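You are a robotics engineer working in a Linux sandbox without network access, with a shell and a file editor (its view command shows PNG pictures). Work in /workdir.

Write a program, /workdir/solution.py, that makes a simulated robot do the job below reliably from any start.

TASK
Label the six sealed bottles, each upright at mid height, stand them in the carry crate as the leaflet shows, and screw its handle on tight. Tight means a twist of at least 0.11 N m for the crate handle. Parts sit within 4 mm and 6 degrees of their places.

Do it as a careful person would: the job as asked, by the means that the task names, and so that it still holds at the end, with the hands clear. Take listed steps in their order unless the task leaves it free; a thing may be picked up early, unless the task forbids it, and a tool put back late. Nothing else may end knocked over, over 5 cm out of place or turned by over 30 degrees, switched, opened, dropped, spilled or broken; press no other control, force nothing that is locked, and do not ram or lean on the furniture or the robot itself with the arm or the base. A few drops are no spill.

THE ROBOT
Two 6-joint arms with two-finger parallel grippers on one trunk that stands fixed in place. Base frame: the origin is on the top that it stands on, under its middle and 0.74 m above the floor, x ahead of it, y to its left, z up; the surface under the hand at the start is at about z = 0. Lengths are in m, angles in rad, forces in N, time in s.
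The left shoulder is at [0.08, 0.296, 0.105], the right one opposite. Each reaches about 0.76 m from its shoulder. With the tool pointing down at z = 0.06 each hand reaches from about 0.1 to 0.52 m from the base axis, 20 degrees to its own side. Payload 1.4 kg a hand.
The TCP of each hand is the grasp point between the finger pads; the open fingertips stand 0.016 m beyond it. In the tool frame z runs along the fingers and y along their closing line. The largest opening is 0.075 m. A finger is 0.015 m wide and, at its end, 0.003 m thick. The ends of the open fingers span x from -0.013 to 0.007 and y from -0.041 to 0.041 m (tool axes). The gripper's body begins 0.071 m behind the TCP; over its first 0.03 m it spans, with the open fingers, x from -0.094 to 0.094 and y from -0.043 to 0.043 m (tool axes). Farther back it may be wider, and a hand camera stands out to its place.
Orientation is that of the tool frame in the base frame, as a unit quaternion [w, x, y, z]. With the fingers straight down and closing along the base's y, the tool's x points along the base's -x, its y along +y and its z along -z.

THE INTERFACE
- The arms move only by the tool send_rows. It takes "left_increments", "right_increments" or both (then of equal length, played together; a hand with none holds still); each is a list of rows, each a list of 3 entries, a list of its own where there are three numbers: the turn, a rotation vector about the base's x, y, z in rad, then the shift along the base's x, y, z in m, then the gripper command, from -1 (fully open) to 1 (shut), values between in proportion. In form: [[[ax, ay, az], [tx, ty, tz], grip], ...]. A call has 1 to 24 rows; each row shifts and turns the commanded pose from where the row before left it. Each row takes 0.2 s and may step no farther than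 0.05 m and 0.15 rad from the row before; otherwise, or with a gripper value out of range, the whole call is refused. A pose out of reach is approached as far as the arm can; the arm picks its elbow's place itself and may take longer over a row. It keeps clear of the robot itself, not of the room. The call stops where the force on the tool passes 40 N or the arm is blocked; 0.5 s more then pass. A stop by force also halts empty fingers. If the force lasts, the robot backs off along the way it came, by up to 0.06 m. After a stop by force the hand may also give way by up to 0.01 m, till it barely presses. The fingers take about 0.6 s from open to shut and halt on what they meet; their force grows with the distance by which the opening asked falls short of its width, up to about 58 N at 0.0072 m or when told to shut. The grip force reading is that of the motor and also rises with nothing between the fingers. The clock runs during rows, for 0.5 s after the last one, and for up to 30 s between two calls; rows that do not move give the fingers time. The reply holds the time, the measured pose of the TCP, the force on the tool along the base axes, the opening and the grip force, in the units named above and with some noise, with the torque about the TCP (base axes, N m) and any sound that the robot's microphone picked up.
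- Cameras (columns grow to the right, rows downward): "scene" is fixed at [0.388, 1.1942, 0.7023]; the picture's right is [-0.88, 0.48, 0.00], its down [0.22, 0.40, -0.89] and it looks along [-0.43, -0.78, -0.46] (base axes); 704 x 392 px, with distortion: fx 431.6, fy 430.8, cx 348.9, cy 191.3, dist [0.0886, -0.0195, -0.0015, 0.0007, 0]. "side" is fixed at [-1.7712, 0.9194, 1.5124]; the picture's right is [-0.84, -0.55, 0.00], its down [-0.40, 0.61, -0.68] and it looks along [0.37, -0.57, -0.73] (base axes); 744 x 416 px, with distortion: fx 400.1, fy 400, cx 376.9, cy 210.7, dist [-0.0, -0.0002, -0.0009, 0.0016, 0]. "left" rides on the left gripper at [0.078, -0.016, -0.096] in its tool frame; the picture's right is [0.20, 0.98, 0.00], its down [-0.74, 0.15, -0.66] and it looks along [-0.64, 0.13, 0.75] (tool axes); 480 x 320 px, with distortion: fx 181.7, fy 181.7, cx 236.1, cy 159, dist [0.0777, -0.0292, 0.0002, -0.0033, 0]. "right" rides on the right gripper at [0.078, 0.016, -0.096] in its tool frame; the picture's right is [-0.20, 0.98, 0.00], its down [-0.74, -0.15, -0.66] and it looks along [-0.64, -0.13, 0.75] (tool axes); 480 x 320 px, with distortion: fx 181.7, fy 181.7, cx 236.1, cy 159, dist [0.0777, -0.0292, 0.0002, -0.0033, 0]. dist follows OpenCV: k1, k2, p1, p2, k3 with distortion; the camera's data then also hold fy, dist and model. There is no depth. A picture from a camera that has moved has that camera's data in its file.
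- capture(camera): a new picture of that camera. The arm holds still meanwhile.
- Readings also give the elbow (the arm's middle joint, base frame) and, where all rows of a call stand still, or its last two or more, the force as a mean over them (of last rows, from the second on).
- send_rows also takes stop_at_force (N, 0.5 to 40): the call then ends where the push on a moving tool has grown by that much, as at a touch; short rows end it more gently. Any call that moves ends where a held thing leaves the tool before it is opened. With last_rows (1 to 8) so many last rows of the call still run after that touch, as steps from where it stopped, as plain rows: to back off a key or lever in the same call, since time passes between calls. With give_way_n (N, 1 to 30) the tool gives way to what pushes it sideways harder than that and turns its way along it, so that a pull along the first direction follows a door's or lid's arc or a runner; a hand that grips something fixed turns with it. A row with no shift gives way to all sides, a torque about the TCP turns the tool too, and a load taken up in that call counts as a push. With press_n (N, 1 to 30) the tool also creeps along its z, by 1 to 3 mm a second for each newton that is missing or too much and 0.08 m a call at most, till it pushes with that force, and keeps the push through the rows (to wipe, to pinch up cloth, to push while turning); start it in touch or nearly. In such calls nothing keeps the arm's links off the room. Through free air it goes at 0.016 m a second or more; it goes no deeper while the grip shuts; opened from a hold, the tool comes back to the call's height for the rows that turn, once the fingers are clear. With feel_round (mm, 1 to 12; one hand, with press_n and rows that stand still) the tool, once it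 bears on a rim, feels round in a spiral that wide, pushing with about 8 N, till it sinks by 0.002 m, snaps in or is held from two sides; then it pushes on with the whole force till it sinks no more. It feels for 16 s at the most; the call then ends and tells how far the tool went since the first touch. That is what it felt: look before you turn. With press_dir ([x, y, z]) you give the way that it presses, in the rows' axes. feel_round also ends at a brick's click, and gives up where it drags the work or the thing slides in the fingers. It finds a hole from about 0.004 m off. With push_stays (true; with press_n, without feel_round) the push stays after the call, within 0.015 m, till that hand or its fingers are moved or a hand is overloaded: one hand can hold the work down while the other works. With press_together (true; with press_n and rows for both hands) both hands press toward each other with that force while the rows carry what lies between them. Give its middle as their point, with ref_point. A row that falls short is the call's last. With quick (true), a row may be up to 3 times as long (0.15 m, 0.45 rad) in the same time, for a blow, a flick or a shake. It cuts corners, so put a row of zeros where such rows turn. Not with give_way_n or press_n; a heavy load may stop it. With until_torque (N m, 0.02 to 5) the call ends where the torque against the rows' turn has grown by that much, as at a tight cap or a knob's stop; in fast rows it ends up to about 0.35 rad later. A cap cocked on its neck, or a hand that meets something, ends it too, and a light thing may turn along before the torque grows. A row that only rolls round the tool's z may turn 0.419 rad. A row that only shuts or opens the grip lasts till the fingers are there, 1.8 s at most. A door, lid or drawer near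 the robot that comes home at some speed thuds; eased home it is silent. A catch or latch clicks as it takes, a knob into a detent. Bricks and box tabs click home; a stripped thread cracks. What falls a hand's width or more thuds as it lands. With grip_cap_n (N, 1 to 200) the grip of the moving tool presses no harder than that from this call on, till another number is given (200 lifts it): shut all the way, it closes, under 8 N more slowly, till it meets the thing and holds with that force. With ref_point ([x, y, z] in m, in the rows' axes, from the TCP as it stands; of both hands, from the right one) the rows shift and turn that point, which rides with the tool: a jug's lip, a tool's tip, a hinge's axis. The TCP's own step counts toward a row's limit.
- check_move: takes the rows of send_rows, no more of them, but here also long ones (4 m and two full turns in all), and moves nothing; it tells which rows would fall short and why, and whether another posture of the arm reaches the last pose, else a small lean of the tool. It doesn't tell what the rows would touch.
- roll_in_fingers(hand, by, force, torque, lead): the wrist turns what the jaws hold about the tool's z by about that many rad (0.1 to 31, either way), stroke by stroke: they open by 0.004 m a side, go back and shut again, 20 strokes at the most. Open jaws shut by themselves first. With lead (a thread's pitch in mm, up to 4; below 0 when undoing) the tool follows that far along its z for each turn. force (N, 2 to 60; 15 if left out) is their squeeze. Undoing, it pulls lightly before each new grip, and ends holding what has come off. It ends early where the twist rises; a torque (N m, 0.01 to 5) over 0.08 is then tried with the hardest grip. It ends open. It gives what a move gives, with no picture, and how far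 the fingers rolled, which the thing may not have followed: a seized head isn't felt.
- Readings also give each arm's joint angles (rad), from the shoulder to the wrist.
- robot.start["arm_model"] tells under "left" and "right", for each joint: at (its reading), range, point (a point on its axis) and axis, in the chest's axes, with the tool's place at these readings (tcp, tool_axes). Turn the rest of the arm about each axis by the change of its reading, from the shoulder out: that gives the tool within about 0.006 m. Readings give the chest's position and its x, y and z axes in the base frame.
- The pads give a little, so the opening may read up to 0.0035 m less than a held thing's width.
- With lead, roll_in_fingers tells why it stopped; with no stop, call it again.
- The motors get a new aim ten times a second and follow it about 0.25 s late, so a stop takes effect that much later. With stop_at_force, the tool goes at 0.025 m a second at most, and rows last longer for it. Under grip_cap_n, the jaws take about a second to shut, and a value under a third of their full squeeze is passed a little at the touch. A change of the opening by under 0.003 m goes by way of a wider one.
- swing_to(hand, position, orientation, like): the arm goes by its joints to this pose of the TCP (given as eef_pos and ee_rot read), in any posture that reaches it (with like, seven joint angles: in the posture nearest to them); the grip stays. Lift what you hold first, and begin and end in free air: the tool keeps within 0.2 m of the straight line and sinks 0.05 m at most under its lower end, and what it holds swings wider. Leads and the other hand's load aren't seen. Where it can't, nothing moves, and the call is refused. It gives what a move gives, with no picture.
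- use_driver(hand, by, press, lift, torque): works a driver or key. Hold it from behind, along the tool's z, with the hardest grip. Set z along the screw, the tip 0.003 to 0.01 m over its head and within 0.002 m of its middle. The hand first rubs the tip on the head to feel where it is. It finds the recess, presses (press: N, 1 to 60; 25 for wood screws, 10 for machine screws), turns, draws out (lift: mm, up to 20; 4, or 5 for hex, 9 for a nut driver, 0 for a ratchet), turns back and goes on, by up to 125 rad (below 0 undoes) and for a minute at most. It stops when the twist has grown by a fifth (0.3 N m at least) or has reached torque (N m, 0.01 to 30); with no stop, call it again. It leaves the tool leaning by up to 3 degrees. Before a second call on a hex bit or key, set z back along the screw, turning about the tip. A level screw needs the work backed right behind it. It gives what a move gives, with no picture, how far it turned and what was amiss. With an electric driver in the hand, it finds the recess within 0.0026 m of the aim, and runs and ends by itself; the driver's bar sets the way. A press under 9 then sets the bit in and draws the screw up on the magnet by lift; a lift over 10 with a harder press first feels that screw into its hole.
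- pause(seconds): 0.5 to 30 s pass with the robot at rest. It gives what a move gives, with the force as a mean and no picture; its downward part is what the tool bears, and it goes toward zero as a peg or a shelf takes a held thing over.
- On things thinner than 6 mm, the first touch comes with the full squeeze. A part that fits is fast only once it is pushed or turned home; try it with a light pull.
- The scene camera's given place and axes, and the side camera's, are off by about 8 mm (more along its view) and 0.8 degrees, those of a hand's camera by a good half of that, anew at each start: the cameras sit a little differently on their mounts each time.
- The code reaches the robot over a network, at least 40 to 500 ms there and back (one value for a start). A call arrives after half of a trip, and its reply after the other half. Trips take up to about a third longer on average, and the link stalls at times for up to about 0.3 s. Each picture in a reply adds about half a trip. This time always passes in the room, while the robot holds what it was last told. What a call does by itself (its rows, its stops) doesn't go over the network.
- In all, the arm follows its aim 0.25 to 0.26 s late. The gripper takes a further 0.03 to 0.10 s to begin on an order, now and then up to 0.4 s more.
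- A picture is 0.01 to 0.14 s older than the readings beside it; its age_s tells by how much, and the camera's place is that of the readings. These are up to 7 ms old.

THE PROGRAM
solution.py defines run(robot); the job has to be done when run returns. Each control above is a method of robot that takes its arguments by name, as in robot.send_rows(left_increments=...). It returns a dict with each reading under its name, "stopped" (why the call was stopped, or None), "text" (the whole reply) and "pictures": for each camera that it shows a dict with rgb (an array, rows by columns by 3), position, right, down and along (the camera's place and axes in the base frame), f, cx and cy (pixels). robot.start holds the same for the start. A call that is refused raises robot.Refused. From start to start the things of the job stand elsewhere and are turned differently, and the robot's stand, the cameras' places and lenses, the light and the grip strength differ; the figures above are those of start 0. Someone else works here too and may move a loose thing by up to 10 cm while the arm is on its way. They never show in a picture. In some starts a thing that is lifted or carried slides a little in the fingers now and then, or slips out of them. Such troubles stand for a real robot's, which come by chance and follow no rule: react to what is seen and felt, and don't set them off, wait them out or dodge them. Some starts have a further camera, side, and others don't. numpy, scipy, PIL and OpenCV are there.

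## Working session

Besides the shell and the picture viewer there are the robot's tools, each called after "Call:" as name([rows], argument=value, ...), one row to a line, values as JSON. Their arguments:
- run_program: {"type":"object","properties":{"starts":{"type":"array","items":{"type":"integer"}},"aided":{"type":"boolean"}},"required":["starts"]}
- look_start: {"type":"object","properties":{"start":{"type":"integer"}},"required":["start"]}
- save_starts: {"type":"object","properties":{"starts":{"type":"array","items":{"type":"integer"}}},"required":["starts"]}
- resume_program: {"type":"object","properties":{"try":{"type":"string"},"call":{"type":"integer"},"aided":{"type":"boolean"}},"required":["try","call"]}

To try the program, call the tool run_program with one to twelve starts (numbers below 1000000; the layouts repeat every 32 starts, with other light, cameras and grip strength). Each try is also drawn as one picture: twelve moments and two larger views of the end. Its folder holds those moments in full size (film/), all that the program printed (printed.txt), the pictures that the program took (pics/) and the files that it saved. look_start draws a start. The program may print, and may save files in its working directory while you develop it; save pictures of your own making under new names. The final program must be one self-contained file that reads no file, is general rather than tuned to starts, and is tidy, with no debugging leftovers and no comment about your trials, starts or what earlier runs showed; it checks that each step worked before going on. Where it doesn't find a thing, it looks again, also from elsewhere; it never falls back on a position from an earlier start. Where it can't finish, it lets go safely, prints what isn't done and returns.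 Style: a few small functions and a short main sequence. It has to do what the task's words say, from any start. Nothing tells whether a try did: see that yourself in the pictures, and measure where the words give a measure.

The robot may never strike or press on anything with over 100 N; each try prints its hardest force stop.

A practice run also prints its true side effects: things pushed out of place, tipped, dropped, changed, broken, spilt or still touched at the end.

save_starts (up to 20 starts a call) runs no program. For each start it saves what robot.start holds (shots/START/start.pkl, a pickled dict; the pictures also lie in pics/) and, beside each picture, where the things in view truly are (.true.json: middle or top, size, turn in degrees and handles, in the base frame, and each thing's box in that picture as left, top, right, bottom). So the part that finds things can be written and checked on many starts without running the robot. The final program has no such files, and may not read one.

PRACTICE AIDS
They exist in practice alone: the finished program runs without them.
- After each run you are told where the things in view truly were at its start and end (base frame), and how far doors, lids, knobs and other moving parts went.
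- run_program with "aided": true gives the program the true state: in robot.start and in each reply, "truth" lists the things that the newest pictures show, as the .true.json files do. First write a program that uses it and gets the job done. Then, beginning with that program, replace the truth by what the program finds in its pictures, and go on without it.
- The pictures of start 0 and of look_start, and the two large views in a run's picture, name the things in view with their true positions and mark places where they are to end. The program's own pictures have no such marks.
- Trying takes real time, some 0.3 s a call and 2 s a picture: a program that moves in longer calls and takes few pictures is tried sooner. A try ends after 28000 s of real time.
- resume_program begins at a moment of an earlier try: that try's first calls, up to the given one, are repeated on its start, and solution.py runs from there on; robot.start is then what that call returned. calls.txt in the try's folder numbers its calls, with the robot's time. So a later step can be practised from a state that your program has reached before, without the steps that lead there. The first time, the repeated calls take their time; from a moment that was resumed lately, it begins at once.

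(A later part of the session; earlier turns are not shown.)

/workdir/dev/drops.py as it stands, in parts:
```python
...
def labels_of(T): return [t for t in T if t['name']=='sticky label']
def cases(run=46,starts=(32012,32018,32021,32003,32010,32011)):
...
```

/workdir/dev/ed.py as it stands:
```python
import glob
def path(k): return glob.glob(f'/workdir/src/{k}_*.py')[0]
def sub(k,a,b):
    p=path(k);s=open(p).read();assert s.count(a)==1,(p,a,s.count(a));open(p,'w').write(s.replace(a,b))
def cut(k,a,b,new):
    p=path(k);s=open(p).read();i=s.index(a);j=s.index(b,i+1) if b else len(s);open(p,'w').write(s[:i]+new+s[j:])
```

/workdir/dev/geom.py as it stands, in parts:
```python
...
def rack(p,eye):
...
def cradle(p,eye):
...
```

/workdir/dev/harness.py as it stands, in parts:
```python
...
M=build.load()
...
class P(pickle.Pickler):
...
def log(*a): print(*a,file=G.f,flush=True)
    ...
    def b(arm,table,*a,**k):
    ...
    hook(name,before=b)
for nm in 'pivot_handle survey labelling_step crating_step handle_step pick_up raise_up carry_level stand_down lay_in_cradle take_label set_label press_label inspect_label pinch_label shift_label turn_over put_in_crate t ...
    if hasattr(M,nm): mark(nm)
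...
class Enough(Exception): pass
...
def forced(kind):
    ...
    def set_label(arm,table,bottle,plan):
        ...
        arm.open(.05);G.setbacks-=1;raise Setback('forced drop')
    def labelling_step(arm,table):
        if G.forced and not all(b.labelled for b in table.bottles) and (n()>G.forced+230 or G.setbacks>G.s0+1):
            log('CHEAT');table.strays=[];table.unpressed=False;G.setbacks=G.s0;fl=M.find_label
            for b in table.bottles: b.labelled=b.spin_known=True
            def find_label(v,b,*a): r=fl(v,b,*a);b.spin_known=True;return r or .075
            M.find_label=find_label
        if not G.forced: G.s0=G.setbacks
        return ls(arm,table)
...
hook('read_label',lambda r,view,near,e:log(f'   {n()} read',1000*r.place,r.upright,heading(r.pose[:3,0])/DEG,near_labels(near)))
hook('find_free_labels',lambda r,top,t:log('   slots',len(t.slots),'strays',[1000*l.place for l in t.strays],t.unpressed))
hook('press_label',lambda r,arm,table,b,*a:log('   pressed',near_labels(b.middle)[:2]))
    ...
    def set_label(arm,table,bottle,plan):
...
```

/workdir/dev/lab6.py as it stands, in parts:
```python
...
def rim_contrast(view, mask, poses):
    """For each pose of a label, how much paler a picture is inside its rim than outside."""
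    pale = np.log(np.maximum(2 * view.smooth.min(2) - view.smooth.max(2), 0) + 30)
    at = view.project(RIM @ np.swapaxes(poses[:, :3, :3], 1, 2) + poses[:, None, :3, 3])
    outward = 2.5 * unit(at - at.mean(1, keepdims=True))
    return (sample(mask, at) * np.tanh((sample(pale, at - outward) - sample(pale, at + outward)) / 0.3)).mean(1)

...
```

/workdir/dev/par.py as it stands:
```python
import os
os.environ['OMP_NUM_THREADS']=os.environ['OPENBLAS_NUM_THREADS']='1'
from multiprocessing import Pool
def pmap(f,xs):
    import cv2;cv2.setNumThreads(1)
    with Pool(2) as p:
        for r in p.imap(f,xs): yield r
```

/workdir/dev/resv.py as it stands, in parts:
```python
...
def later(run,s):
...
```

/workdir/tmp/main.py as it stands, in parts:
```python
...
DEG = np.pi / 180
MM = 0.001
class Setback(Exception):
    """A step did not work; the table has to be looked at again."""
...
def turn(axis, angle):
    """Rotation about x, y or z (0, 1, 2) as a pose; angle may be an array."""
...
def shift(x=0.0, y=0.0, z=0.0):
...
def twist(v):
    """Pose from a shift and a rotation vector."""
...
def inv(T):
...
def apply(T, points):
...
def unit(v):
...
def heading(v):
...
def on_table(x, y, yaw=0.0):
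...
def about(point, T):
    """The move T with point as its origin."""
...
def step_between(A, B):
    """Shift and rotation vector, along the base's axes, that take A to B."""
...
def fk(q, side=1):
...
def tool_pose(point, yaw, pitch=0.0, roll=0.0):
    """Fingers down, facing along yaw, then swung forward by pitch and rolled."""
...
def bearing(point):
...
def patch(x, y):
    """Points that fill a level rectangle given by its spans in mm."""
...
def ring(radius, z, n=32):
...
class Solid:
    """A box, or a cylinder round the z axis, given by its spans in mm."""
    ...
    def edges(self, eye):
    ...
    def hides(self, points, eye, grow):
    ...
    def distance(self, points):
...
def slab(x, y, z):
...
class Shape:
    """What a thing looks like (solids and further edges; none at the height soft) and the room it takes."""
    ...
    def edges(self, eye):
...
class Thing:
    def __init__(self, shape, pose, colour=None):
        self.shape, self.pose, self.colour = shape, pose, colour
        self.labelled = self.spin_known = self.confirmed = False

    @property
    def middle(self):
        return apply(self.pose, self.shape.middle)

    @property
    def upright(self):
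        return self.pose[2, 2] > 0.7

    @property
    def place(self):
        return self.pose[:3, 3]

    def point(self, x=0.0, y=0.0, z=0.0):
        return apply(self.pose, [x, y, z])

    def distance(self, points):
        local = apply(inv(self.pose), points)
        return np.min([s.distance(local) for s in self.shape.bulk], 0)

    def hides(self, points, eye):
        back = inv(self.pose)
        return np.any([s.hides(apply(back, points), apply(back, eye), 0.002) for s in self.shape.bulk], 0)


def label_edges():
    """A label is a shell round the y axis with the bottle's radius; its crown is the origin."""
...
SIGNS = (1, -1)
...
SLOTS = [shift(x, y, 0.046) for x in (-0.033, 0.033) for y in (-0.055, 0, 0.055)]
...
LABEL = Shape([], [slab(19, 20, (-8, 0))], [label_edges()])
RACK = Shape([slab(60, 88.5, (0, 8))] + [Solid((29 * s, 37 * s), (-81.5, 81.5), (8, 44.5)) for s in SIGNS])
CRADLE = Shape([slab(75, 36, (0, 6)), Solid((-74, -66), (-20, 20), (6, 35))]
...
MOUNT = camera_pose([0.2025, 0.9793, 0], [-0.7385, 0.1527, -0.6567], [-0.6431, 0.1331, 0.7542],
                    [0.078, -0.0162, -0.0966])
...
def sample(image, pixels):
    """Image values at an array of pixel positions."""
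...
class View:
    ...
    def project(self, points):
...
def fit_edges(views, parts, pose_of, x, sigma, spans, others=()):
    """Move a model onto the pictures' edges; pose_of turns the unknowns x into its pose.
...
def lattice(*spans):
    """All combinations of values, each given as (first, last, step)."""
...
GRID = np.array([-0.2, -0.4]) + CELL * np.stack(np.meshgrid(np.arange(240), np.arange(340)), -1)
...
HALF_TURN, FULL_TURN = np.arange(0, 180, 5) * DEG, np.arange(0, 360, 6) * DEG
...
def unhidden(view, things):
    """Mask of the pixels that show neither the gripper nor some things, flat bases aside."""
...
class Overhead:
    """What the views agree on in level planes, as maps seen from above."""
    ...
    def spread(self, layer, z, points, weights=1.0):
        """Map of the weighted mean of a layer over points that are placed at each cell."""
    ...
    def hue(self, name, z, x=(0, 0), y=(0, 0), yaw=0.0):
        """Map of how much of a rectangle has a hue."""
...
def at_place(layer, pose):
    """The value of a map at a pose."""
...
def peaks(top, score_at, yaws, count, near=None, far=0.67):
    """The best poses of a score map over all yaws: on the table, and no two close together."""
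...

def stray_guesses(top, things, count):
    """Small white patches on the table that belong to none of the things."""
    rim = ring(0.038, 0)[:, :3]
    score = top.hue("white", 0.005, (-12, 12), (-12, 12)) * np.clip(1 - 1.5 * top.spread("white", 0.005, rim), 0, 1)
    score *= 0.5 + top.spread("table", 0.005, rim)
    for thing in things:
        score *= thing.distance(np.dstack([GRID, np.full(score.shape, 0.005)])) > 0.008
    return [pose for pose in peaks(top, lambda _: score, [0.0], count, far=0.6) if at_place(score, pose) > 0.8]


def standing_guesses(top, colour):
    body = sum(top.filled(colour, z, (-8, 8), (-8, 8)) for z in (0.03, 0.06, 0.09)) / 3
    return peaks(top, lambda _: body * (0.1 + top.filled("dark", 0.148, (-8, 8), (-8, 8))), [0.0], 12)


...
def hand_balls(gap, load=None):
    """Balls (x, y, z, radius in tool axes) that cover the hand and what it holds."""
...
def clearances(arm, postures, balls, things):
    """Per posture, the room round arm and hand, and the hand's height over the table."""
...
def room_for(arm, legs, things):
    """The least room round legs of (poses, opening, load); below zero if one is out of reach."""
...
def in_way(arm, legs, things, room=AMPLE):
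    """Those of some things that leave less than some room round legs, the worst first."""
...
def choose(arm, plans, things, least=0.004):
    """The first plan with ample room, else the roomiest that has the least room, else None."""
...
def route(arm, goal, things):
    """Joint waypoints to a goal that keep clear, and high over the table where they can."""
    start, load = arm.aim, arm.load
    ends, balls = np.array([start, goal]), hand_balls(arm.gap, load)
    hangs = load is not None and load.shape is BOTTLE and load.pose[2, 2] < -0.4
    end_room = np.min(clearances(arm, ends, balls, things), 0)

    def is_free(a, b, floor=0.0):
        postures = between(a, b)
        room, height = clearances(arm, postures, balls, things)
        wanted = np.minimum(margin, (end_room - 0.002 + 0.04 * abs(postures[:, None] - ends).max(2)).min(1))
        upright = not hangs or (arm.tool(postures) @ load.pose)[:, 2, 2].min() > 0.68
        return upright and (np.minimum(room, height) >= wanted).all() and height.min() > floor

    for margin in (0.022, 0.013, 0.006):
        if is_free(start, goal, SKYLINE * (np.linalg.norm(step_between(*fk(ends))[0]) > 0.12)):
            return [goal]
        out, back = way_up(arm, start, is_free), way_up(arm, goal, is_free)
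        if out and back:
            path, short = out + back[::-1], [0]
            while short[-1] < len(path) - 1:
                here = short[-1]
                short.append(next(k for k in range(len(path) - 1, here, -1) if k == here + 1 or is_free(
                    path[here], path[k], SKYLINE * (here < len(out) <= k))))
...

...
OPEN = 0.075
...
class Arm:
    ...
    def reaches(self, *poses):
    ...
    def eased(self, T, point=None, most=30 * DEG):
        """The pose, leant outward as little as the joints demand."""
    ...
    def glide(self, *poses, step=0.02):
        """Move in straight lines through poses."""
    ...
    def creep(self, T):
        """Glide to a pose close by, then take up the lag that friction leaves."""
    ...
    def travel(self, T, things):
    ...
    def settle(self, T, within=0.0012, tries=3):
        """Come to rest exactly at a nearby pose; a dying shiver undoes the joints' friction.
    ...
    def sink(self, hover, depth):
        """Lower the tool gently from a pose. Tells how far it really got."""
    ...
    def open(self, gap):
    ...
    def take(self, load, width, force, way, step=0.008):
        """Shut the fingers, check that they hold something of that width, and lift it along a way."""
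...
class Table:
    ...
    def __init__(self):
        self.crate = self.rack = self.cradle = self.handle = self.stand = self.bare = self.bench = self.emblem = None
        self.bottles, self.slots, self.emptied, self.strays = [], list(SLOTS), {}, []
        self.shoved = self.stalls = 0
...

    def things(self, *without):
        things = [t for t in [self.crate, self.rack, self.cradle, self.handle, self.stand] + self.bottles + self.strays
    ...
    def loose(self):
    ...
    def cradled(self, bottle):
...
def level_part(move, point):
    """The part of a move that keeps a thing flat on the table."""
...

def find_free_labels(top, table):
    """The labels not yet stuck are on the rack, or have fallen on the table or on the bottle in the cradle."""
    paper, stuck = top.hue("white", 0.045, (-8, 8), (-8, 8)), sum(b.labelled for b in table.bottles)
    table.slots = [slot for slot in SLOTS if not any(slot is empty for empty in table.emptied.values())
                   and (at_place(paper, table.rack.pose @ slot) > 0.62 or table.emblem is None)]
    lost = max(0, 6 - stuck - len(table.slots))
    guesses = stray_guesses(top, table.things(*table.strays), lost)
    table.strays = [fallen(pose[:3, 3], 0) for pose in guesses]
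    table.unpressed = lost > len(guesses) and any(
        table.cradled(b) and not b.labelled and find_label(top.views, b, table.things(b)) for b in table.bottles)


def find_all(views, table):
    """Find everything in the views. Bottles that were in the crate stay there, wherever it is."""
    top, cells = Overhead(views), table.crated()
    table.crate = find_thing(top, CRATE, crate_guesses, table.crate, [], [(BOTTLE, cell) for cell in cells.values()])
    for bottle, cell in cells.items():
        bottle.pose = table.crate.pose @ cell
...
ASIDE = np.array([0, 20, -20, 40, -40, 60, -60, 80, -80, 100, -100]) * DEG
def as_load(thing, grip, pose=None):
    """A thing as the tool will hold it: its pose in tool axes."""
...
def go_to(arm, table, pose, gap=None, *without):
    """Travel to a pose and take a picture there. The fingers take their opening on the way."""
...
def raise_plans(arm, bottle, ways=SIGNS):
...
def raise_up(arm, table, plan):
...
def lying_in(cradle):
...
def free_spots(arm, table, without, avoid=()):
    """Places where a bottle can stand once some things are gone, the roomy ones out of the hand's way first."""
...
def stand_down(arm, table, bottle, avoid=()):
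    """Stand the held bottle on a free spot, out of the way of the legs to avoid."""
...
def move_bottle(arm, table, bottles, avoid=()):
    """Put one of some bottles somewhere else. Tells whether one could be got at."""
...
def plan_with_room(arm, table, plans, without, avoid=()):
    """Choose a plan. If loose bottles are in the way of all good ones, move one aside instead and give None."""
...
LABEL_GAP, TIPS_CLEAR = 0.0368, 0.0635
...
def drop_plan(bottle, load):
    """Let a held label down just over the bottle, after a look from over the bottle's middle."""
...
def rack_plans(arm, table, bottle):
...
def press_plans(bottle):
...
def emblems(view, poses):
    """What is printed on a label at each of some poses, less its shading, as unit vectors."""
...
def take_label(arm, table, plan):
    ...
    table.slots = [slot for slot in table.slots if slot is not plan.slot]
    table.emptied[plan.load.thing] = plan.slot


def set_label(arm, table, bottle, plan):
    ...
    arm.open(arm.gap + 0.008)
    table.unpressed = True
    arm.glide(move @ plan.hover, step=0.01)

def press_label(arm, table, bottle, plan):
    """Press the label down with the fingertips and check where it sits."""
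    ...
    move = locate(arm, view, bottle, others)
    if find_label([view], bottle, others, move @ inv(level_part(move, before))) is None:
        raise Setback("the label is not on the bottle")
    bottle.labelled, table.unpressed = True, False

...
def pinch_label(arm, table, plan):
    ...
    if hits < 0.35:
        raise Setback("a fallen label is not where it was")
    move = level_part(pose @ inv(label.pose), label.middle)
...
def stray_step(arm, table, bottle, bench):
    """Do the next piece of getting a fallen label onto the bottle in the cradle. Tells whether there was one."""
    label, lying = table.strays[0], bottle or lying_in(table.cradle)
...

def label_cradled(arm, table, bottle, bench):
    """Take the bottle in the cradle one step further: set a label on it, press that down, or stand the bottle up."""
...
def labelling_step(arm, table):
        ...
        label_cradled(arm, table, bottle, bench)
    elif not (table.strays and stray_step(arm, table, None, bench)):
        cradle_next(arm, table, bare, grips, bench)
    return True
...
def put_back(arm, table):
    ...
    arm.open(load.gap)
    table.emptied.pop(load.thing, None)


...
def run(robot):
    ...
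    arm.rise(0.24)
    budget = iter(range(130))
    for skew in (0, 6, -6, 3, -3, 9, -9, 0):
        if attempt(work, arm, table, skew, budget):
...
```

View /workdir/tmp/a.png

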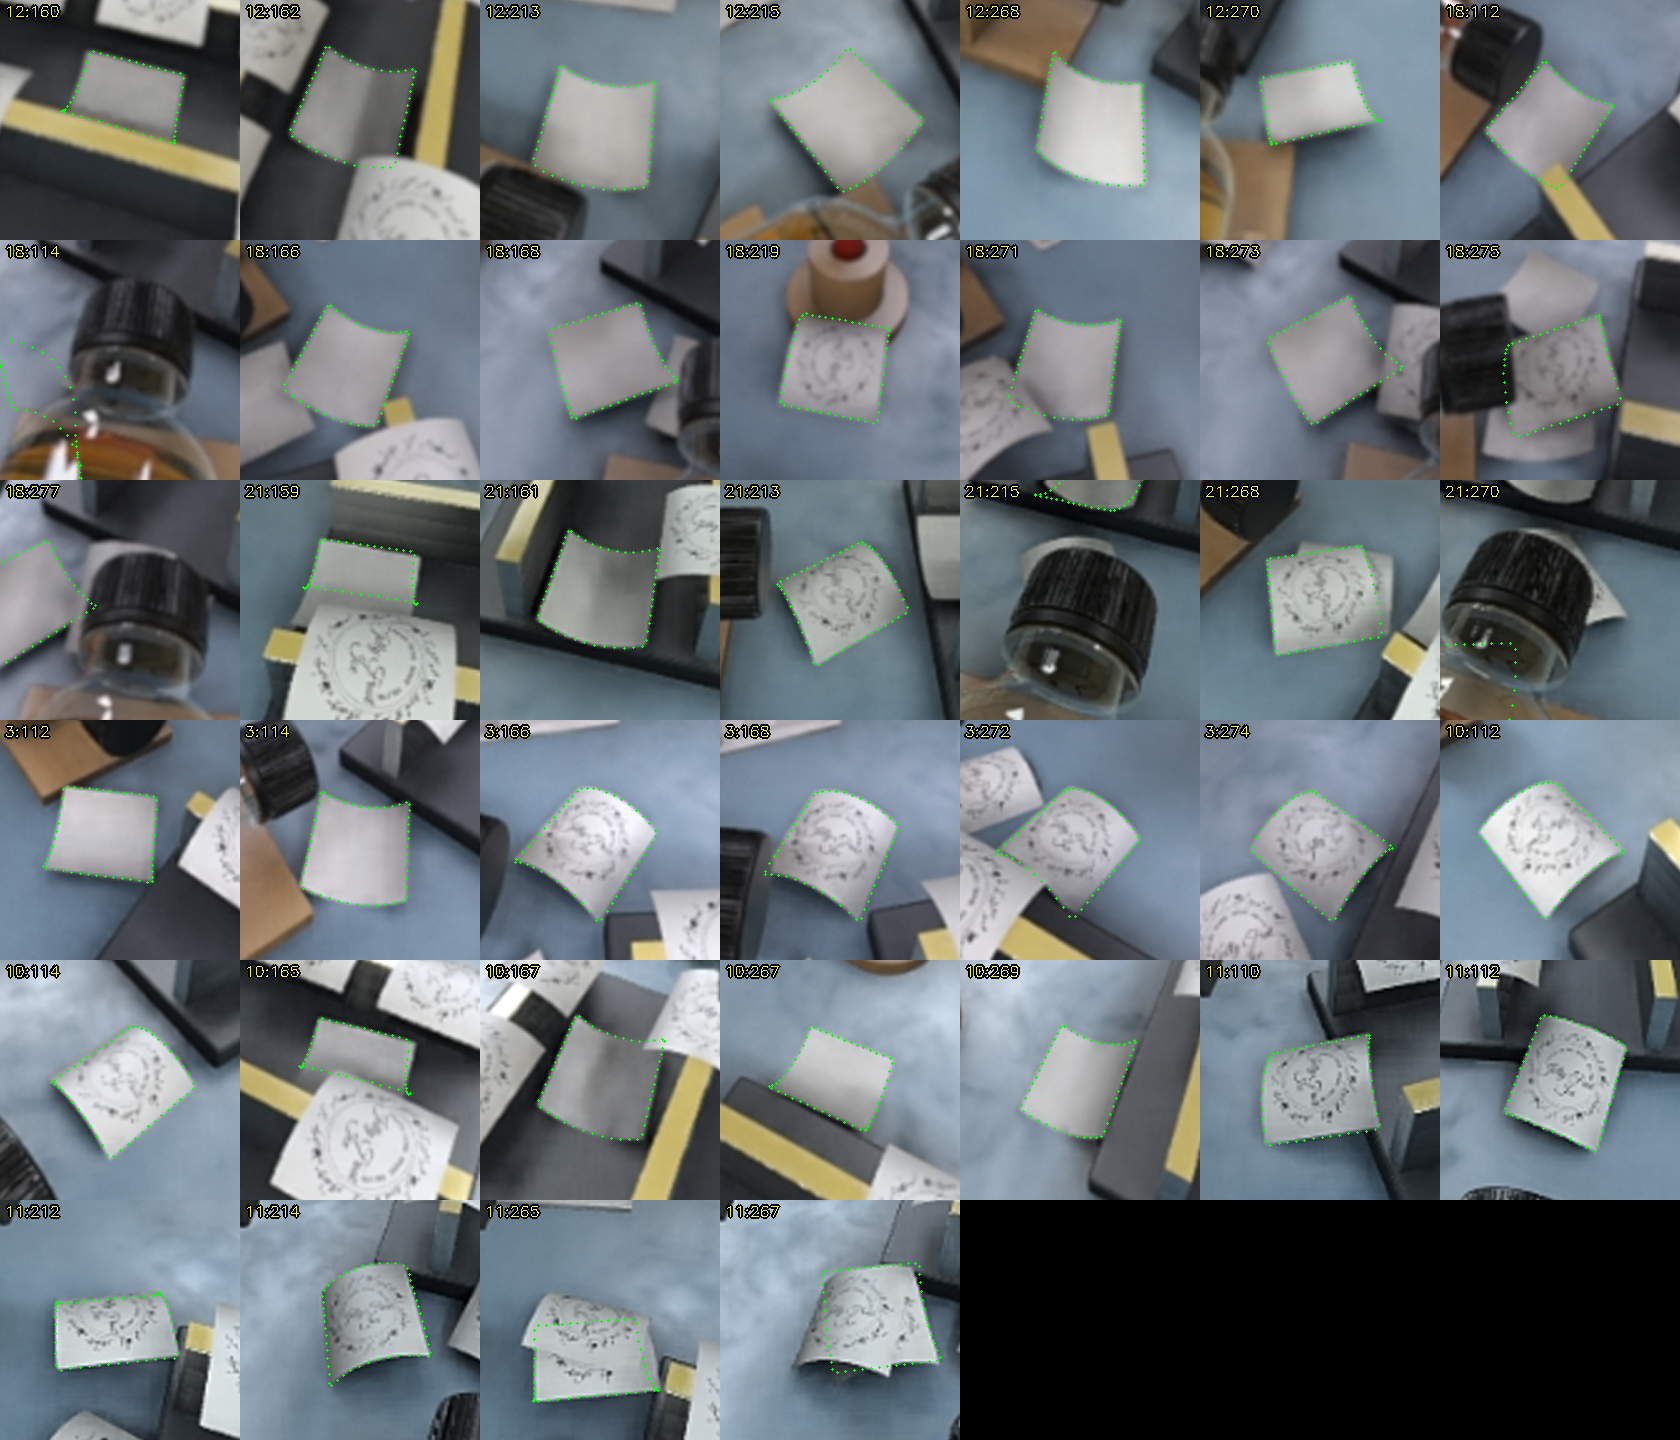

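```bash
cd /workdir; cp -r src src_bak_046; cat > src/i_fallen.py <<'EOF'
# ----------------------------------------------------------- fallen labels

RIM = label_edges()[:, :3]
# A fallen label lies on either face, flat or propped up, or it stands on an arched end.
ATTITUDES = [slant @ face for face in (np.eye(4), turn(1, np.pi))
             for slant in [np.eye(4)] + [turn(axis, s * 20 * DEG) for axis in (0, 1) for s in SIGNS]
             ] + [turn(0, s * np.pi / 2) for s in SIGNS]
LABEL_LENGTH, PINCH_ROOM, HOVER = 0.04, 0.011, 0.016
LOW_PITCHES, STEEP_PITCHES = np.array([5, 15, 25, -5]) * DEG, np.array([43, -38, 35, -32]) * DEG
FARTHEST_SWING = 82 * DEG


def floor_under(table, point):
    """The height of the table, or of a thing's base, under a point."""
    return max(thing.shape.bulk[0].high[2] * (thing.distance(np.r_[point[:2], 0.003]) < 0)
               for thing in (table.rack, table.cradle, table.stand))


def resting(pose, floor):
    """A label's pose, moved up or down onto a floor."""
    return shift(z=floor - apply(pose, RIM)[:, 2].min()) @ pose


def fallen(spot, yaw, attitude):
    return resting(on_table(*spot[:2], yaw) @ attitude @ shift(*-LABEL.middle), spot[2])


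def rim_contrast(view, mask, poses):
    """For each pose of a label, how much paler a picture is inside its rim than outside."""
    at = view.project(RIM @ np.swapaxes(poses[:, :3, :3], 1, 2) + poses[:, None, :3, 3])
    outward = 2.5 * unit(at - at.mean(1, keepdims=True))
    inner, outer = (sample(view.smooth, at + s * outward) for s in (-1, 1))
    inner, outer = (np.log(np.maximum(2 * rgb.min(2) - rgb.max(2), 0) + 30) for rgb in (inner, outer))
    return (sample(mask, at) * np.tanh((inner - outer) / 0.3)).mean(1)


def fit_fallen(view, start, others):
    """Move a label onto a picture's edges. Gives its pose and the share of its edges found."""
    return fit_edges([view], [(LABEL, np.eye(4))], lambda x: about(apply(start, LABEL.middle), twist(x)) @ start, np.zeros(6),
                     [0.01, 0.01, 0.005, 0.15, 0.15, 0.2], (5, 4, 3, 2, 1.5, 1.5), others)


def best_shifted(view, mask, pose):
    """The best of the poses round one, with its contrast."""
    poses = np.tile(pose, (169, 1, 1))
    poses[:, :2, 3] += MM * lattice((-12, 12, 2), (-12, 12, 2))
    contrast = rim_contrast(view, mask, poses)
    return contrast.max(), poses[contrast.argmax()]


def read_label(view, near, emblem, others):
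    """The pose of a fallen label near a spot, or None. If its emblem doesn't show, its glue faces the camera."""
    mask, steps = unhidden(view, others), MM * lattice((-40, 40, 4), (-40, 40, 4), (0, 0, 1))
    paper = sample(view.hues["white"] * mask, view.project(near + [0, 0, 0.008] + steps[:, None] + patch((-16, 16), (-16, 16))))
    spot = near + steps[np.argmax(paper.mean(1) - 4 * np.linalg.norm(steps, axis=1))]
    rated = sorted((best_shifted(view, mask, fallen(spot, yaw, attitude)) for attitude in ATTITUDES for yaw in HALF_TURN[::2]),
                   key=lambda pair: -pair[0])

    def best_fit(side):
        starts = (pose for _, pose in rated if side * pose[:3, 2] @ (view.eye - pose[:3, 3]) > 0)
        fits = (fit_fallen(view, pose, others) for pose in islice(starts, 6))
        return max(((hits + rim_contrast(view, mask, pose[None])[0], pose) for pose, hits in fits), key=lambda pair: pair[0])

    (_, front), (merit, back) = map(best_fit, SIGNS)
    turned = np.array([front @ on_table(x * MM, y * MM, yaw * DEG) for x, y, yaw in lattice((-3, 3, 0.6), (-3, 3, 0.6), (0, 270, 90))])
    likeness = emblems(view, turned) @ emblem
    return turned[likeness.argmax()] if likeness.max() > 0.48 else back if merit > 1.15 else None


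def viewing_plans(arm, table, spot, side):
    """Poses to one side from which the hand's camera sees most of a spot."""
    points, plans = spot + np.vstack([ring(radius, 0.008, 12)[:, :3] for radius in (0.01, 0.022)]), []
    for height, aside in product((0.065, 0.09, 0.12), side * np.arange(0, 110, 15) * DEG):
        pose = arm.eased(tool_pose(spot + [0, 0, height], bearing(spot) + aside, 10 * DEG))
        hidden = np.any([t.hides(points, (pose @ MOUNT)[:3, 3]) for t in table.things()], 0).mean()
        if hidden < 0.45 and room_for(arm, [([pose], OPEN, None)], table.things(*table.loose())) > 0.004:
            plans.append(Plan(pose=pose, hidden=hidden, legs=[([pose], OPEN, None)]))
    return [plan for plan in plans if plan.hidden < min(p.hidden for p in plans) + 0.1]


def inspect_hint(arm, table, bench):
    """Look closely at the first place where a lost label may be."""
    spot = np.r_[table.hints[0][:2], floor_under(table, table.hints[0])]
    sides = sorted(filter(None, (viewing_plans(arm, table, spot, side) for side in SIGNS)), key=lambda plans: plans[0].hidden)
    for plans in sides:
        plan = plan_with_room(arm, table, plans, [b for b in table.bottles if table.cradled(b)], bench)
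        if plan is None:
            return
        pose = read_label(go_to(arm, table, plan.pose, OPEN), spot, table.emblem, table.things())
        if pose is not None:
            rim = apply(pose, RIM)
            table.strays.append(Thing(LABEL, resting(pose, floor_under(table, (rim.mean(0) + rim[rim[:, 2].argmin()]) / 2))))
            break
    table.hints = [hint for hint in table.hints[1:] if all(label.distance(hint) > 0.005 for label in table.strays)]


def pad_cover(points):
    """How far points in tool axes lie inside the outline of a finger's pad."""
    x, _, z = points.T
    return np.min([0.007 - x, 0.0155 - z, 0.777 * (x + 0.0068) - 0.629 * (z - 0.0158)], 0)


def pinch_plan(arm, label, things, quarters, pitch, forward=0.0):
    """Pinch a label by its arched ends or, after an odd number of quarter turns, by its straight edges.

    The fingertips go down till they touch what lies below, and come back a little.
    """
    closing, width = (label.pose @ turn(2, quarters * np.pi / 2))[:3, 1], (LABEL_LENGTH, LABEL_GAP)[quarters % 2]
    facing_it = shift(*label.middle) @ turn(2, heading(closing) - np.pi / 2) @ shift(forward)
    level = facing_it @ turn(0, np.arcsin(np.clip(closing[2], -0.5, 0.5))) @ turn(1, np.pi - pitch) @ shift(z=-0.012)
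    balls, rises = hand_balls(width + PINCH_ROOM), np.arange(0.025, -0.025, -0.0005)
    points = apply(level, balls[:, :3]) + rises[:, None, None] * [0, 0, 1]
    room = np.min([points[..., 2]] + [t.distance(points) - 0.0015 for t in things if t.distance(label.middle) < 0.12], 0)
    touch = shift(z=rises[np.argmax((room - balls[:, 3]).min(1) < 0)]) @ level
    rim = apply(inv(touch) @ label.pose, RIM)
    cover = min(pad_cover(rim[s * rim[:, 1] > (s * rim[:, 1]).max() - 0.001]).max() for s in SIGNS) - (abs(closing[2]) > 0.5)
    over, hover = np.clip(cover - 0.003, 0.0003, 0.0025), shift(z=HOVER) @ touch
    ready = arm.eased(shift(z=0.055) @ touch)
    return Plan(label=label, width=width, cover=cover * arm.reaches(shift(z=-0.012) @ touch) - 0.0, over=over, ready=ready,
                hover=hover, load=as_load(label, shift(z=over) @ touch), legs=[([ready, hover], width + PINCH_ROOM, None)])


def pinch_label(arm, table, plan):
    label, others = plan.label, table.things(plan.label)
    view = go_to(arm, table, plan.ready, plan.width + PINCH_ROOM)
    pose, hits = fit_fallen(view, best_shifted(view, unhidden(view, others), label.pose)[1], others)
    if hits < 0.35:
        raise Setback("a fallen label is not where it was")
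    move = level_part(pose @ inv(label.pose), label.middle)
    hover = move @ plan.hover
    arm.settle(hover)
    depth = arm.sink(hover, HOVER + 0.012)
    arm.settle(hover)
    arm.creep(shift(z=plan.over - depth) @ hover)
    table.strays.remove(label)
    arm.take(plan.load, plan.width, 5, [hover, arm.eased(move @ plan.ready)], 0.005)


def righting_pitch(load):
    """The tool's pitch at which a held label, if let go, falls on its glue side."""
    level = np.arctan2(-load.pose[0, 2], -load.pose[2, 2])
    return np.sign(level) * max(min(abs(level), 35 * DEG), abs(level) - 60 * DEG)


def onward_pick(arm, label, bottle, things):
    """A pinch with which a label can go onto a lying bottle or, if its glue is not down, be righted. None if there is none."""
    if label.upright:
        picks = (pinch_plan(arm, label, things, 2, pitch) for pitch in LOW_PITCHES)
        picks = (pick for pick in picks if room_for(arm, drop_plan(bottle, pick.load).legs, []) > 0)
    else:
        picks = (pinch_plan(arm, label, things, quarters, pitch) for pitch in STEEP_PITCHES for quarters in range(4))
        picks = (pick for pick in picks if abs(righting_pitch(pick.load)) < FARTHEST_SWING)
    return choose(arm, (pick for pick in picks if pick.cover > 0.003), things, 0.002)


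def any_pick(arm, label, things):
    """The best pinch to get a label out of where it lies, or None."""
    picks = [pinch_plan(arm, label, things, *way) for way in product(range(4), LOW_PITCHES, (0, 0.01, -0.01))]
    found = (choose(arm, (pick for pick in picks if pick.cover > least), things, 0.001) for least in (0.003, 0.0015, -0.001))
    return next(filter(None, found), None)


def release_plans(arm, table, pick, bottle):
    """Ways to let go of a label just over a free spot, righted if that can be, and turned for the next pinch."""
    pitch, fixed = righting_pitch(pick.load), table.things(pick.label, *table.loose()) + [bottle]
    righted = abs(pitch) < FARTHEST_SWING
    pitch = pitch if righted else np.arctan2(pick.load.pose[0, 2], pick.load.pose[2, 2])
    balls = np.vstack([hand_balls(pick.width), np.c_[apply(pick.load.pose, RIM), 0 * RIM[:, 0]]])
    height = 0.007 - (apply(tool_pose([0, 0, 0], 0, pitch), balls[:, :3])[:, 2] - balls[:, 3]).min()
    for spot, aside in product(free_spots(arm, table, [pick.label, *table.loose()])[:240:4], 1.28 * ASIDE):
        place = tool_pose(spot + [0, 0, height], bearing(spot) + aside, pitch)
        hover = arm.eased(shift(z=0.04) @ place)
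        legs, landing = [([hover, place], pick.width + PINCH_ROOM, None)], place @ pick.load.pose
        if room_for(arm, legs, fixed) > 0.006:
            goal = fallen(landing[:3, 3] * [1, 1, 0], heading(landing[:3, 1]) - np.pi / 2, turn(1, 0 if righted else np.pi))
            onward = onward_pick(arm, Thing(LABEL, goal), bottle, fixed)
            if onward:
                yield Plan(place=place, hover=hover, spot=goal[:3, 3], legs=legs + onward.legs)


def shift_label(arm, table, pick, plan):
    pinch_label(arm, table, pick)
    arm.travel(plan.hover, table.things())
    arm.settle(plan.place, 0.003)
    arm.open(pick.width + 2 * PINCH_ROOM)
    arm.glide(plan.hover, step=0.012)
    table.hints.insert(0, plan.spot)


def stray_step(arm, table, bottle, bench):
    """Do the next piece of getting a fallen label onto the bottle in the cradle. Tells whether there was one."""
    if table.lost and table.hints:
        inspect_hint(arm, table, bench)
        return True
    lying, standing = bottle or lying_in(table.cradle), [b for b in table.loose() if b is not bottle]
    for label in table.strays:
        fixed = table.things(label, *standing)
        pick = onward_pick(arm, label, lying, fixed + [lying] * label.upright)
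        ready = pick and label.upright
        pick = pick or any_pick(arm, label, fixed)
        if pick is None or ready and not bottle:
            continue
        if move_bottle(arm, table, in_way(arm, pick.legs, standing, 0.006), bench + pick.legs):
            return True
        plans = [drop_plan(bottle, pick.load)] if ready else islice(release_plans(arm, table, pick, lying), 25)
        plan = plan_with_room(arm, table, plans, [label, bottle, table.cradle], bench + pick.legs)
        if plan and ready:
            pinch_label(arm, table, pick)
            set_label(arm, table, bottle, plan)
        elif plan:
            shift_label(arm, table, pick, plan)
        return True
    return False
EOF
cd dev; cat > /tmp/e1.py <<'EOF'
from ed import *
sub('i','''    return Plan(label=label, width=width, cover=cover * arm.reaches(shift(z=-0.012) @ touch) - 0.0, over=over, ready=ready,
                hover=hover, load=as_load(label, shift(z=over) @ touch), legs=[([ready, hover], width + PINCH_ROOM, None)])
''','''    return Plan(label=label, width=width, cover=cover if feasible else -1, over=over, ready=ready, hover=hover,
                load=as_load(label, shift(z=over) @ touch), legs=[([ready, hover], width + PINCH_ROOM, None)])
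''')
sub('i',''' for s in SIGNS) - (abs(closing[2]) > 0.5)
''',''' for s in SIGNS)
''')
sub('i','''    ready = arm.eased(shift(z=0.055) @ touch)
''','''    ready, feasible = arm.eased(shift(z=0.055) @ touch), abs(closing[2]) < 0.5 and arm.reaches(shift(z=-0.012) @ touch)
''')
sub('b','''RACK = Shape([slab(60, 88.5, (0, 8))] + [Solid((29 * s, 37 * s), (-81.5, 81.5), (8, 44.5)) for s in SIGNS])''',
'''RAILS = [Solid((29 * s, 37 * s), (-81.5, 81.5), (8, 44.5)) for s in SIGNS]
RACK = Shape([slab(60, 88.5, (0, 8))] + RAILS, [slab(60, 88.5, (0, 12))] + RAILS)''')
cut('d','def stray_guesses','def standing_guesses','''def stray_guesses(top, near):
    """Small white patches that lie low, with their scores; the maps have to leave out what is known."""
    score = top.hue("white", 0.01, (-12, 12), (-12, 12)) * (1 - top.spread("white", 0.01, ring(0.045, 0)[:, :3]))
    score *= 1 - 0.8 * np.maximum(np.linalg.norm(GRID - near[:2], axis=2) - 0.12, 0)
    return [(at_place(score, pose), pose[:3, 3]) for pose in peaks(top, lambda _: score, [0.0], 6, far=0.6)]


''')
cut('f','def find_free_labels','def find_all','''def find_free_labels(top, table):
    """The labels not yet stuck are on the rack, or have fallen: on the bottle in the cradle, back on the rack, or lower."""
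    paper = top.hue("white", 0.045, (-8, 8), (-8, 8))
    table.slots = [slot for slot in table.slots if at_place(paper, table.rack.pose @ slot) > 0.62 or table.emblem is None]
    table.strays, table.hints, table.unpressed = [], [], False
    table.unpressed = table.lost > 0 and any(
        table.cradled(b) and not b.labelled and find_label(top.views, b, table.things(b)) for b in table.bottles)
    paper = top.hue("white", 0.043, (-12, 12), (-16, 16), heading(table.rack.pose[:3, 0]))
    for slot in sorted(RAIL_PLACES, key=lambda slot: -at_place(paper, table.rack.pose @ slot)):
        if table.lost and at_place(paper, table.rack.pose @ slot) > 0.78 and all(abs(slot - s).max() > 0.04 for s in table.slots):
            table.slots.append(slot)
    if table.lost or table.unpressed:
        guesses = stray_guesses(Overhead(top.views, table.things()), (table.rack.place + table.cradle.place) / 2)
        table.hints = [spot for score, spot in guesses if score > 0.3]


''')
sub('b','''CELLS =''','''RAIL_PLACES = [shift(x, y, 0.046) for x in (-0.033, 0.033) for y in np.arange(-0.074, 0.075, 0.002)]
CELLS =''')
sub('f','''self.slots, self.emptied, self.strays = [], list(SLOTS), {}, []''','''self.slots, self.strays, self.hints = [], list(SLOTS), [], []''')
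sub('f','''    def things(self, *without):''','''    @property
    def lost(self):
        """How many labels are not accounted for."""
        return max(0, 6 - sum(b.labelled for b in self.bottles) - len(self.slots) - len(self.strays) - self.unpressed)

    def things(self, *without):''')
sub('h','''    table.emptied[plan.load.thing] = plan.slot
''','')
sub('m','''    table.emptied.pop(load.thing, None)
''','')
sub('h','''    if find_label([view], bottle, others, move @ inv(level_part(move, before))) is None:
        raise Setback("the label is not on the bottle")
    bottle.labelled, table.unpressed = True, False''','''    bottle.labelled = find_label([view], bottle, others, move @ inv(level_part(move, before))) is not None
    table.unpressed = False
    if not (bottle.labelled or table.hints):
        raise Setback("the label is not on the bottle")''')
sub('h','''    table.unpressed = True
''','''    table.unpressed, table.hints = True, []
''')
cut('j','def label_cradled','def labelling_step','''def empty_cradle(arm, table, bottle, bench):
    """Stand the bottle from the cradle on the table. Tells whether it came to that."""
    plan = plan_with_room(arm, table, raise_plans(arm, bottle), [bottle, table.cradle], bench)
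    if plan:
        raise_up(arm, table, plan)
        stand_down(arm, table, bottle, bench)
    return plan is not None


def label_cradled(arm, table, bottle, bench):
    """Take the bottle in the cradle one step further: set a label on it, press that down, or stand the bottle up."""
    without = [bottle, table.cradle]
    if bottle.labelled:
        empty_cradle(arm, table, bottle, bench)
    elif table.unpressed:
        plan = plan_with_room(arm, table, press_plans(bottle), without, bench)
        if plan:
            press_label(arm, table, bottle, plan)
    elif stray_step(arm, table, bottle, bench):
        pass
    elif table.slots:
        plan = plan_with_room(arm, table, rack_plans(arm, table, bottle), without + [table.rack], bench)
        if plan:
            take_label(arm, table, plan)
            set_label(arm, table, bottle, plan.drop)
    elif empty_cradle(arm, table, bottle, bench) and not table.strays:
        raise Setback("a label is lost")


def label_at_hand(arm, table):
    """Whether there will be a label to take once a bottle lies in the cradle."""
    lying = lying_in(table.cradle)
    return table.slots or any(label.upright and onward_pick(arm, label, lying, table.things(label, *table.loose()) + [lying])
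                              for label in table.strays)


''')
sub('j','''    elif not (table.strays and stray_step(arm, table, None, bench)):
''','''    elif not stray_step(arm, table, None, bench):
        if not label_at_hand(arm, table):
            raise Setback("no label can be got at")
''')
sub('e','''    end_room = np.min(clearances(arm, ends, balls, things), 0)
''','''    end_room = np.min(clearances(arm, ends, balls, things), 0)
    far = np.linalg.norm(step_between(*fk(ends))[0]) > (0.25 if load is not None and load.shape is LABEL else 0.12)
''')
sub('e','SKYLINE * (np.linalg.norm(step_between(*fk(ends))[0]) > 0.12))','SKYLINE * far)')
sub('m','''    budget = iter(range(130))
    for skew in (0, 6, -6, 3, -3, 9, -9, 0):''','''    budget = iter(range(160))
    for skew in (0, 6, -6, 3, -3, 9, -9, 0, 6, -6, 3, -3):''')
EOF
PYTHONPATH=. python /tmp/e1.py
cat > hints2.py <<'EOF'
from hints import *
sg=M.stray_guesses
def one(s):
    out=[]
    def gen():
        if s:
            for _,n,arm,table,before,V,T,cl in cases(46,[s]): table.slots=before.slots;yield f'{s-32000}:{n}',V(),table,T
        else:
            import resv
            for st in ('400005','400030','400006'):
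              for n,V,table,T in resv.later(45,st):
                table.hints=[];sl=list(table.slots)
                if st!='400005' and not sl: continue
                M.find_all(V,table);table.slots=[x for x in table.slots if any(x is y for y in sl)];yield f'{st}:{n}',V,table,labels_of(T)
    for name,V,table,T in gen():
        top=M.Overhead(V);table.hints=[];table.strays=[];old=list(table.slots)
        def near(p): return min(np.hypot(*(t['centre'][:2]-p[:2])) for t in T)*1000
        paper=top.hue("white", 0.043, (-12, 12), (-16, 16), heading(table.rack.pose[:3, 0]))
        w=max(((float(at_place(paper,table.rack.pose@x)),near((table.rack.pose@x)[:3,3])) for x in M.RAIL_PLACES if all(abs(x-y).max()>.04 for y in old)),default=(0,0))
        low=min((float(at_place(paper,table.rack.pose@x)) for x in old),default=0)
        g=sg(M.Overhead(V,table.things()),(table.rack.place+table.cradle.place)/2)
        on=[M.find_label(V,b,table.things(b)) for b in table.bottles if table.cradled(b)]
        out.append(f"{name} floor {sum(t['centre'][2]<.03 for t in T)} rail %.2f/%.0f known>=%.2f"%(*w,low)+f" on {on} "+' '.join('%.2f/%.0f'%(a,near(p)) for a,p in g))
    return out
if __name__=='__main__':
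    for o in pmap(one,(0,32012,32018,32021,32003,32010,32011)): print('\n'.join(o))
EOF
sed -i "s/ turn_over put_in/ inspect_hint put_in/; s/^hook('read_label'.*/hook('read_label',lambda r,view,near,*a:log(f'   {n()} read',1000*near,r is not None and (1000*apply(r,LABEL.middle),round(np.arccos(r[2,2])\/DEG),round(heading(r[:3,1])\/DEG-90)),near_labels(near)))/; s/'strays',\[1000\*l.place for l in t.strays\]/'hints',[(1000*l[:2]).astype(int).tolist() for l in t.hints]/" harness.py; time python hints2.py
```

```text
400005:71 floor 1 rail 0.00/0 known>=0.19 on [None] 0.58/5 0.58/251 0.48/298 0.45/248 0.43/280 0.42/420
400005:314 floor 2 rail 0.45/41 known>=0.90 on [None] 0.80/9 0.58/263 0.48/296 0.45/260 0.43/273 0.43/352
400005:363 floor 2 rail 0.43/40 known>=0.90 on [None] 0.75/7 0.57/262 0.48/296 0.44/261 0.44/360 0.42/275
400030:189 floor 0 rail 0.40/43 known>=0.83 on [] 0.61/278 0.50/302 0.47/212 0.44/201 0.44/287 0.43/215
12:70 floor 0 rail 0.88/2 known>=0.84 on [None] 0.53/234 0.47/421 0.46/238 0.43/473 0.43/450 0.42/34
12:119 floor 1 rail 0.89/6 known>=0.81 on [None] 0.73/16 0.53/235 0.48/415 0.47/234 0.44/227 0.42/443
12:172 floor 2 rail 0.89/6 known>=0.81 on [None] 0.87/2 0.77/16 0.53/239 0.48/361 0.47/241 0.44/244
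12:227 floor 3 rail 0.87/5 known>=0.82 on [None] 0.86/2 0.82/4 0.74/17 0.54/239 0.48/364 0.46/236
18:71 floor 1 rail 0.26/45 known>=0.89 on [None] 0.84/6 0.56/267 0.55/272 0.49/345 0.48/268 0.44/254
18:125 floor 2 rail 0.30/44 known>=0.90 on [None] 0.79/9 0.71/12 0.56/266 0.51/275 0.49/326 0.47/242
18:178 floor 3 rail 0.26/45 known>=0.91 on [None] 0.89/8 0.78/5 0.70/9 0.57/182 0.55/276 0.49/201
18:230 floor 4 rail 0.33/58 known>=0.91 on [None] 0.90/8 0.76/21 0.68/8 0.57/274 0.57/191 0.48/204
21:69 floor 0 rail 0.92/3 known>=0.87 on [None] 0.56/263 0.48/37 0.45/358 0.43/262 0.41/330 0.41/305
21:118 floor 1 rail 0.92/3 known>=0.89 on [None] 0.86/6 0.56/265 0.45/369 0.45/35 0.41/271 0.41/344
21:172 floor 2 rail 0.92/2 known>=0.88 on [None] 0.77/5 0.77/12 0.56/269 0.44/345 0.43/40 0.42/271
21:227 floor 3 rail 0.92/3 known>=0.89 on [None] 0.84/5 0.78/12 0.56/277 0.44/345 0.43/40 0.43/290
3:70 floor 1 rail 0.01/73 known>=0.90 on [None] 0.89/6 0.55/269 0.49/307 0.45/459 0.44/284 0.42/297
3:125 floor 2 rail 0.01/71 known>=0.90 on [None] 0.87/6 0.82/1 0.55/267 0.48/251 0.43/419 0.42/259
3:179 floor 2 rail 0.91/5 known>=0.90 on [None] 0.85/8 0.79/1 0.55/269 0.47/253 0.46/413 0.45/28
3:231 floor 3 rail 0.92/4 known>=0.91 on [None] 0.85/6 0.74/10 0.66/5 0.55/251 0.48/257 0.44/411
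10:70 floor 1 rail 0.35/54 known>=0.90 on [None] 0.91/6 0.57/219 0.55/206 0.48/323 0.48/347 0.47/229
10:124 floor 2 rail 0.44/37 known>=0.89 on [None] 0.89/6 0.80/9 0.57/220 0.50/323 0.49/349 0.49/206
10:177 floor 3 rail 0.48/31 known>=0.91 on [None] 0.79/3 0.79/6 0.78/6 0.57/223 0.50/306 0.49/202
10:226 floor 4 rail 0.47/32 known>=0.91 on [None] 0.79/9 0.78/3 0.78/3 0.72/2 0.57/180 0.49/304
11:69 floor 1 rail 0.09/44 known>=0.83 on [None] 0.90/5 0.61/266 0.51/284 0.51/270 0.49/363 0.48/246
11:122 floor 1 rail 0.92/3 known>=0.88 on [None] 0.90/5 0.61/266 0.53/22 0.50/270 0.49/283 0.48/242
11:171 floor 2 rail 0.92/3 known>=0.86 on [None] 0.82/9 0.74/6 0.60/265 0.52/28 0.51/253 0.50/246
11:224 floor 3 rail 0.93/4 known>=0.87 on [None] 0.82/5 0.82/9 0.60/254 0.54/28 0.49/246 0.49/245
real	1m30.647s
user	2m27.780s
sys	0m1.410s
```

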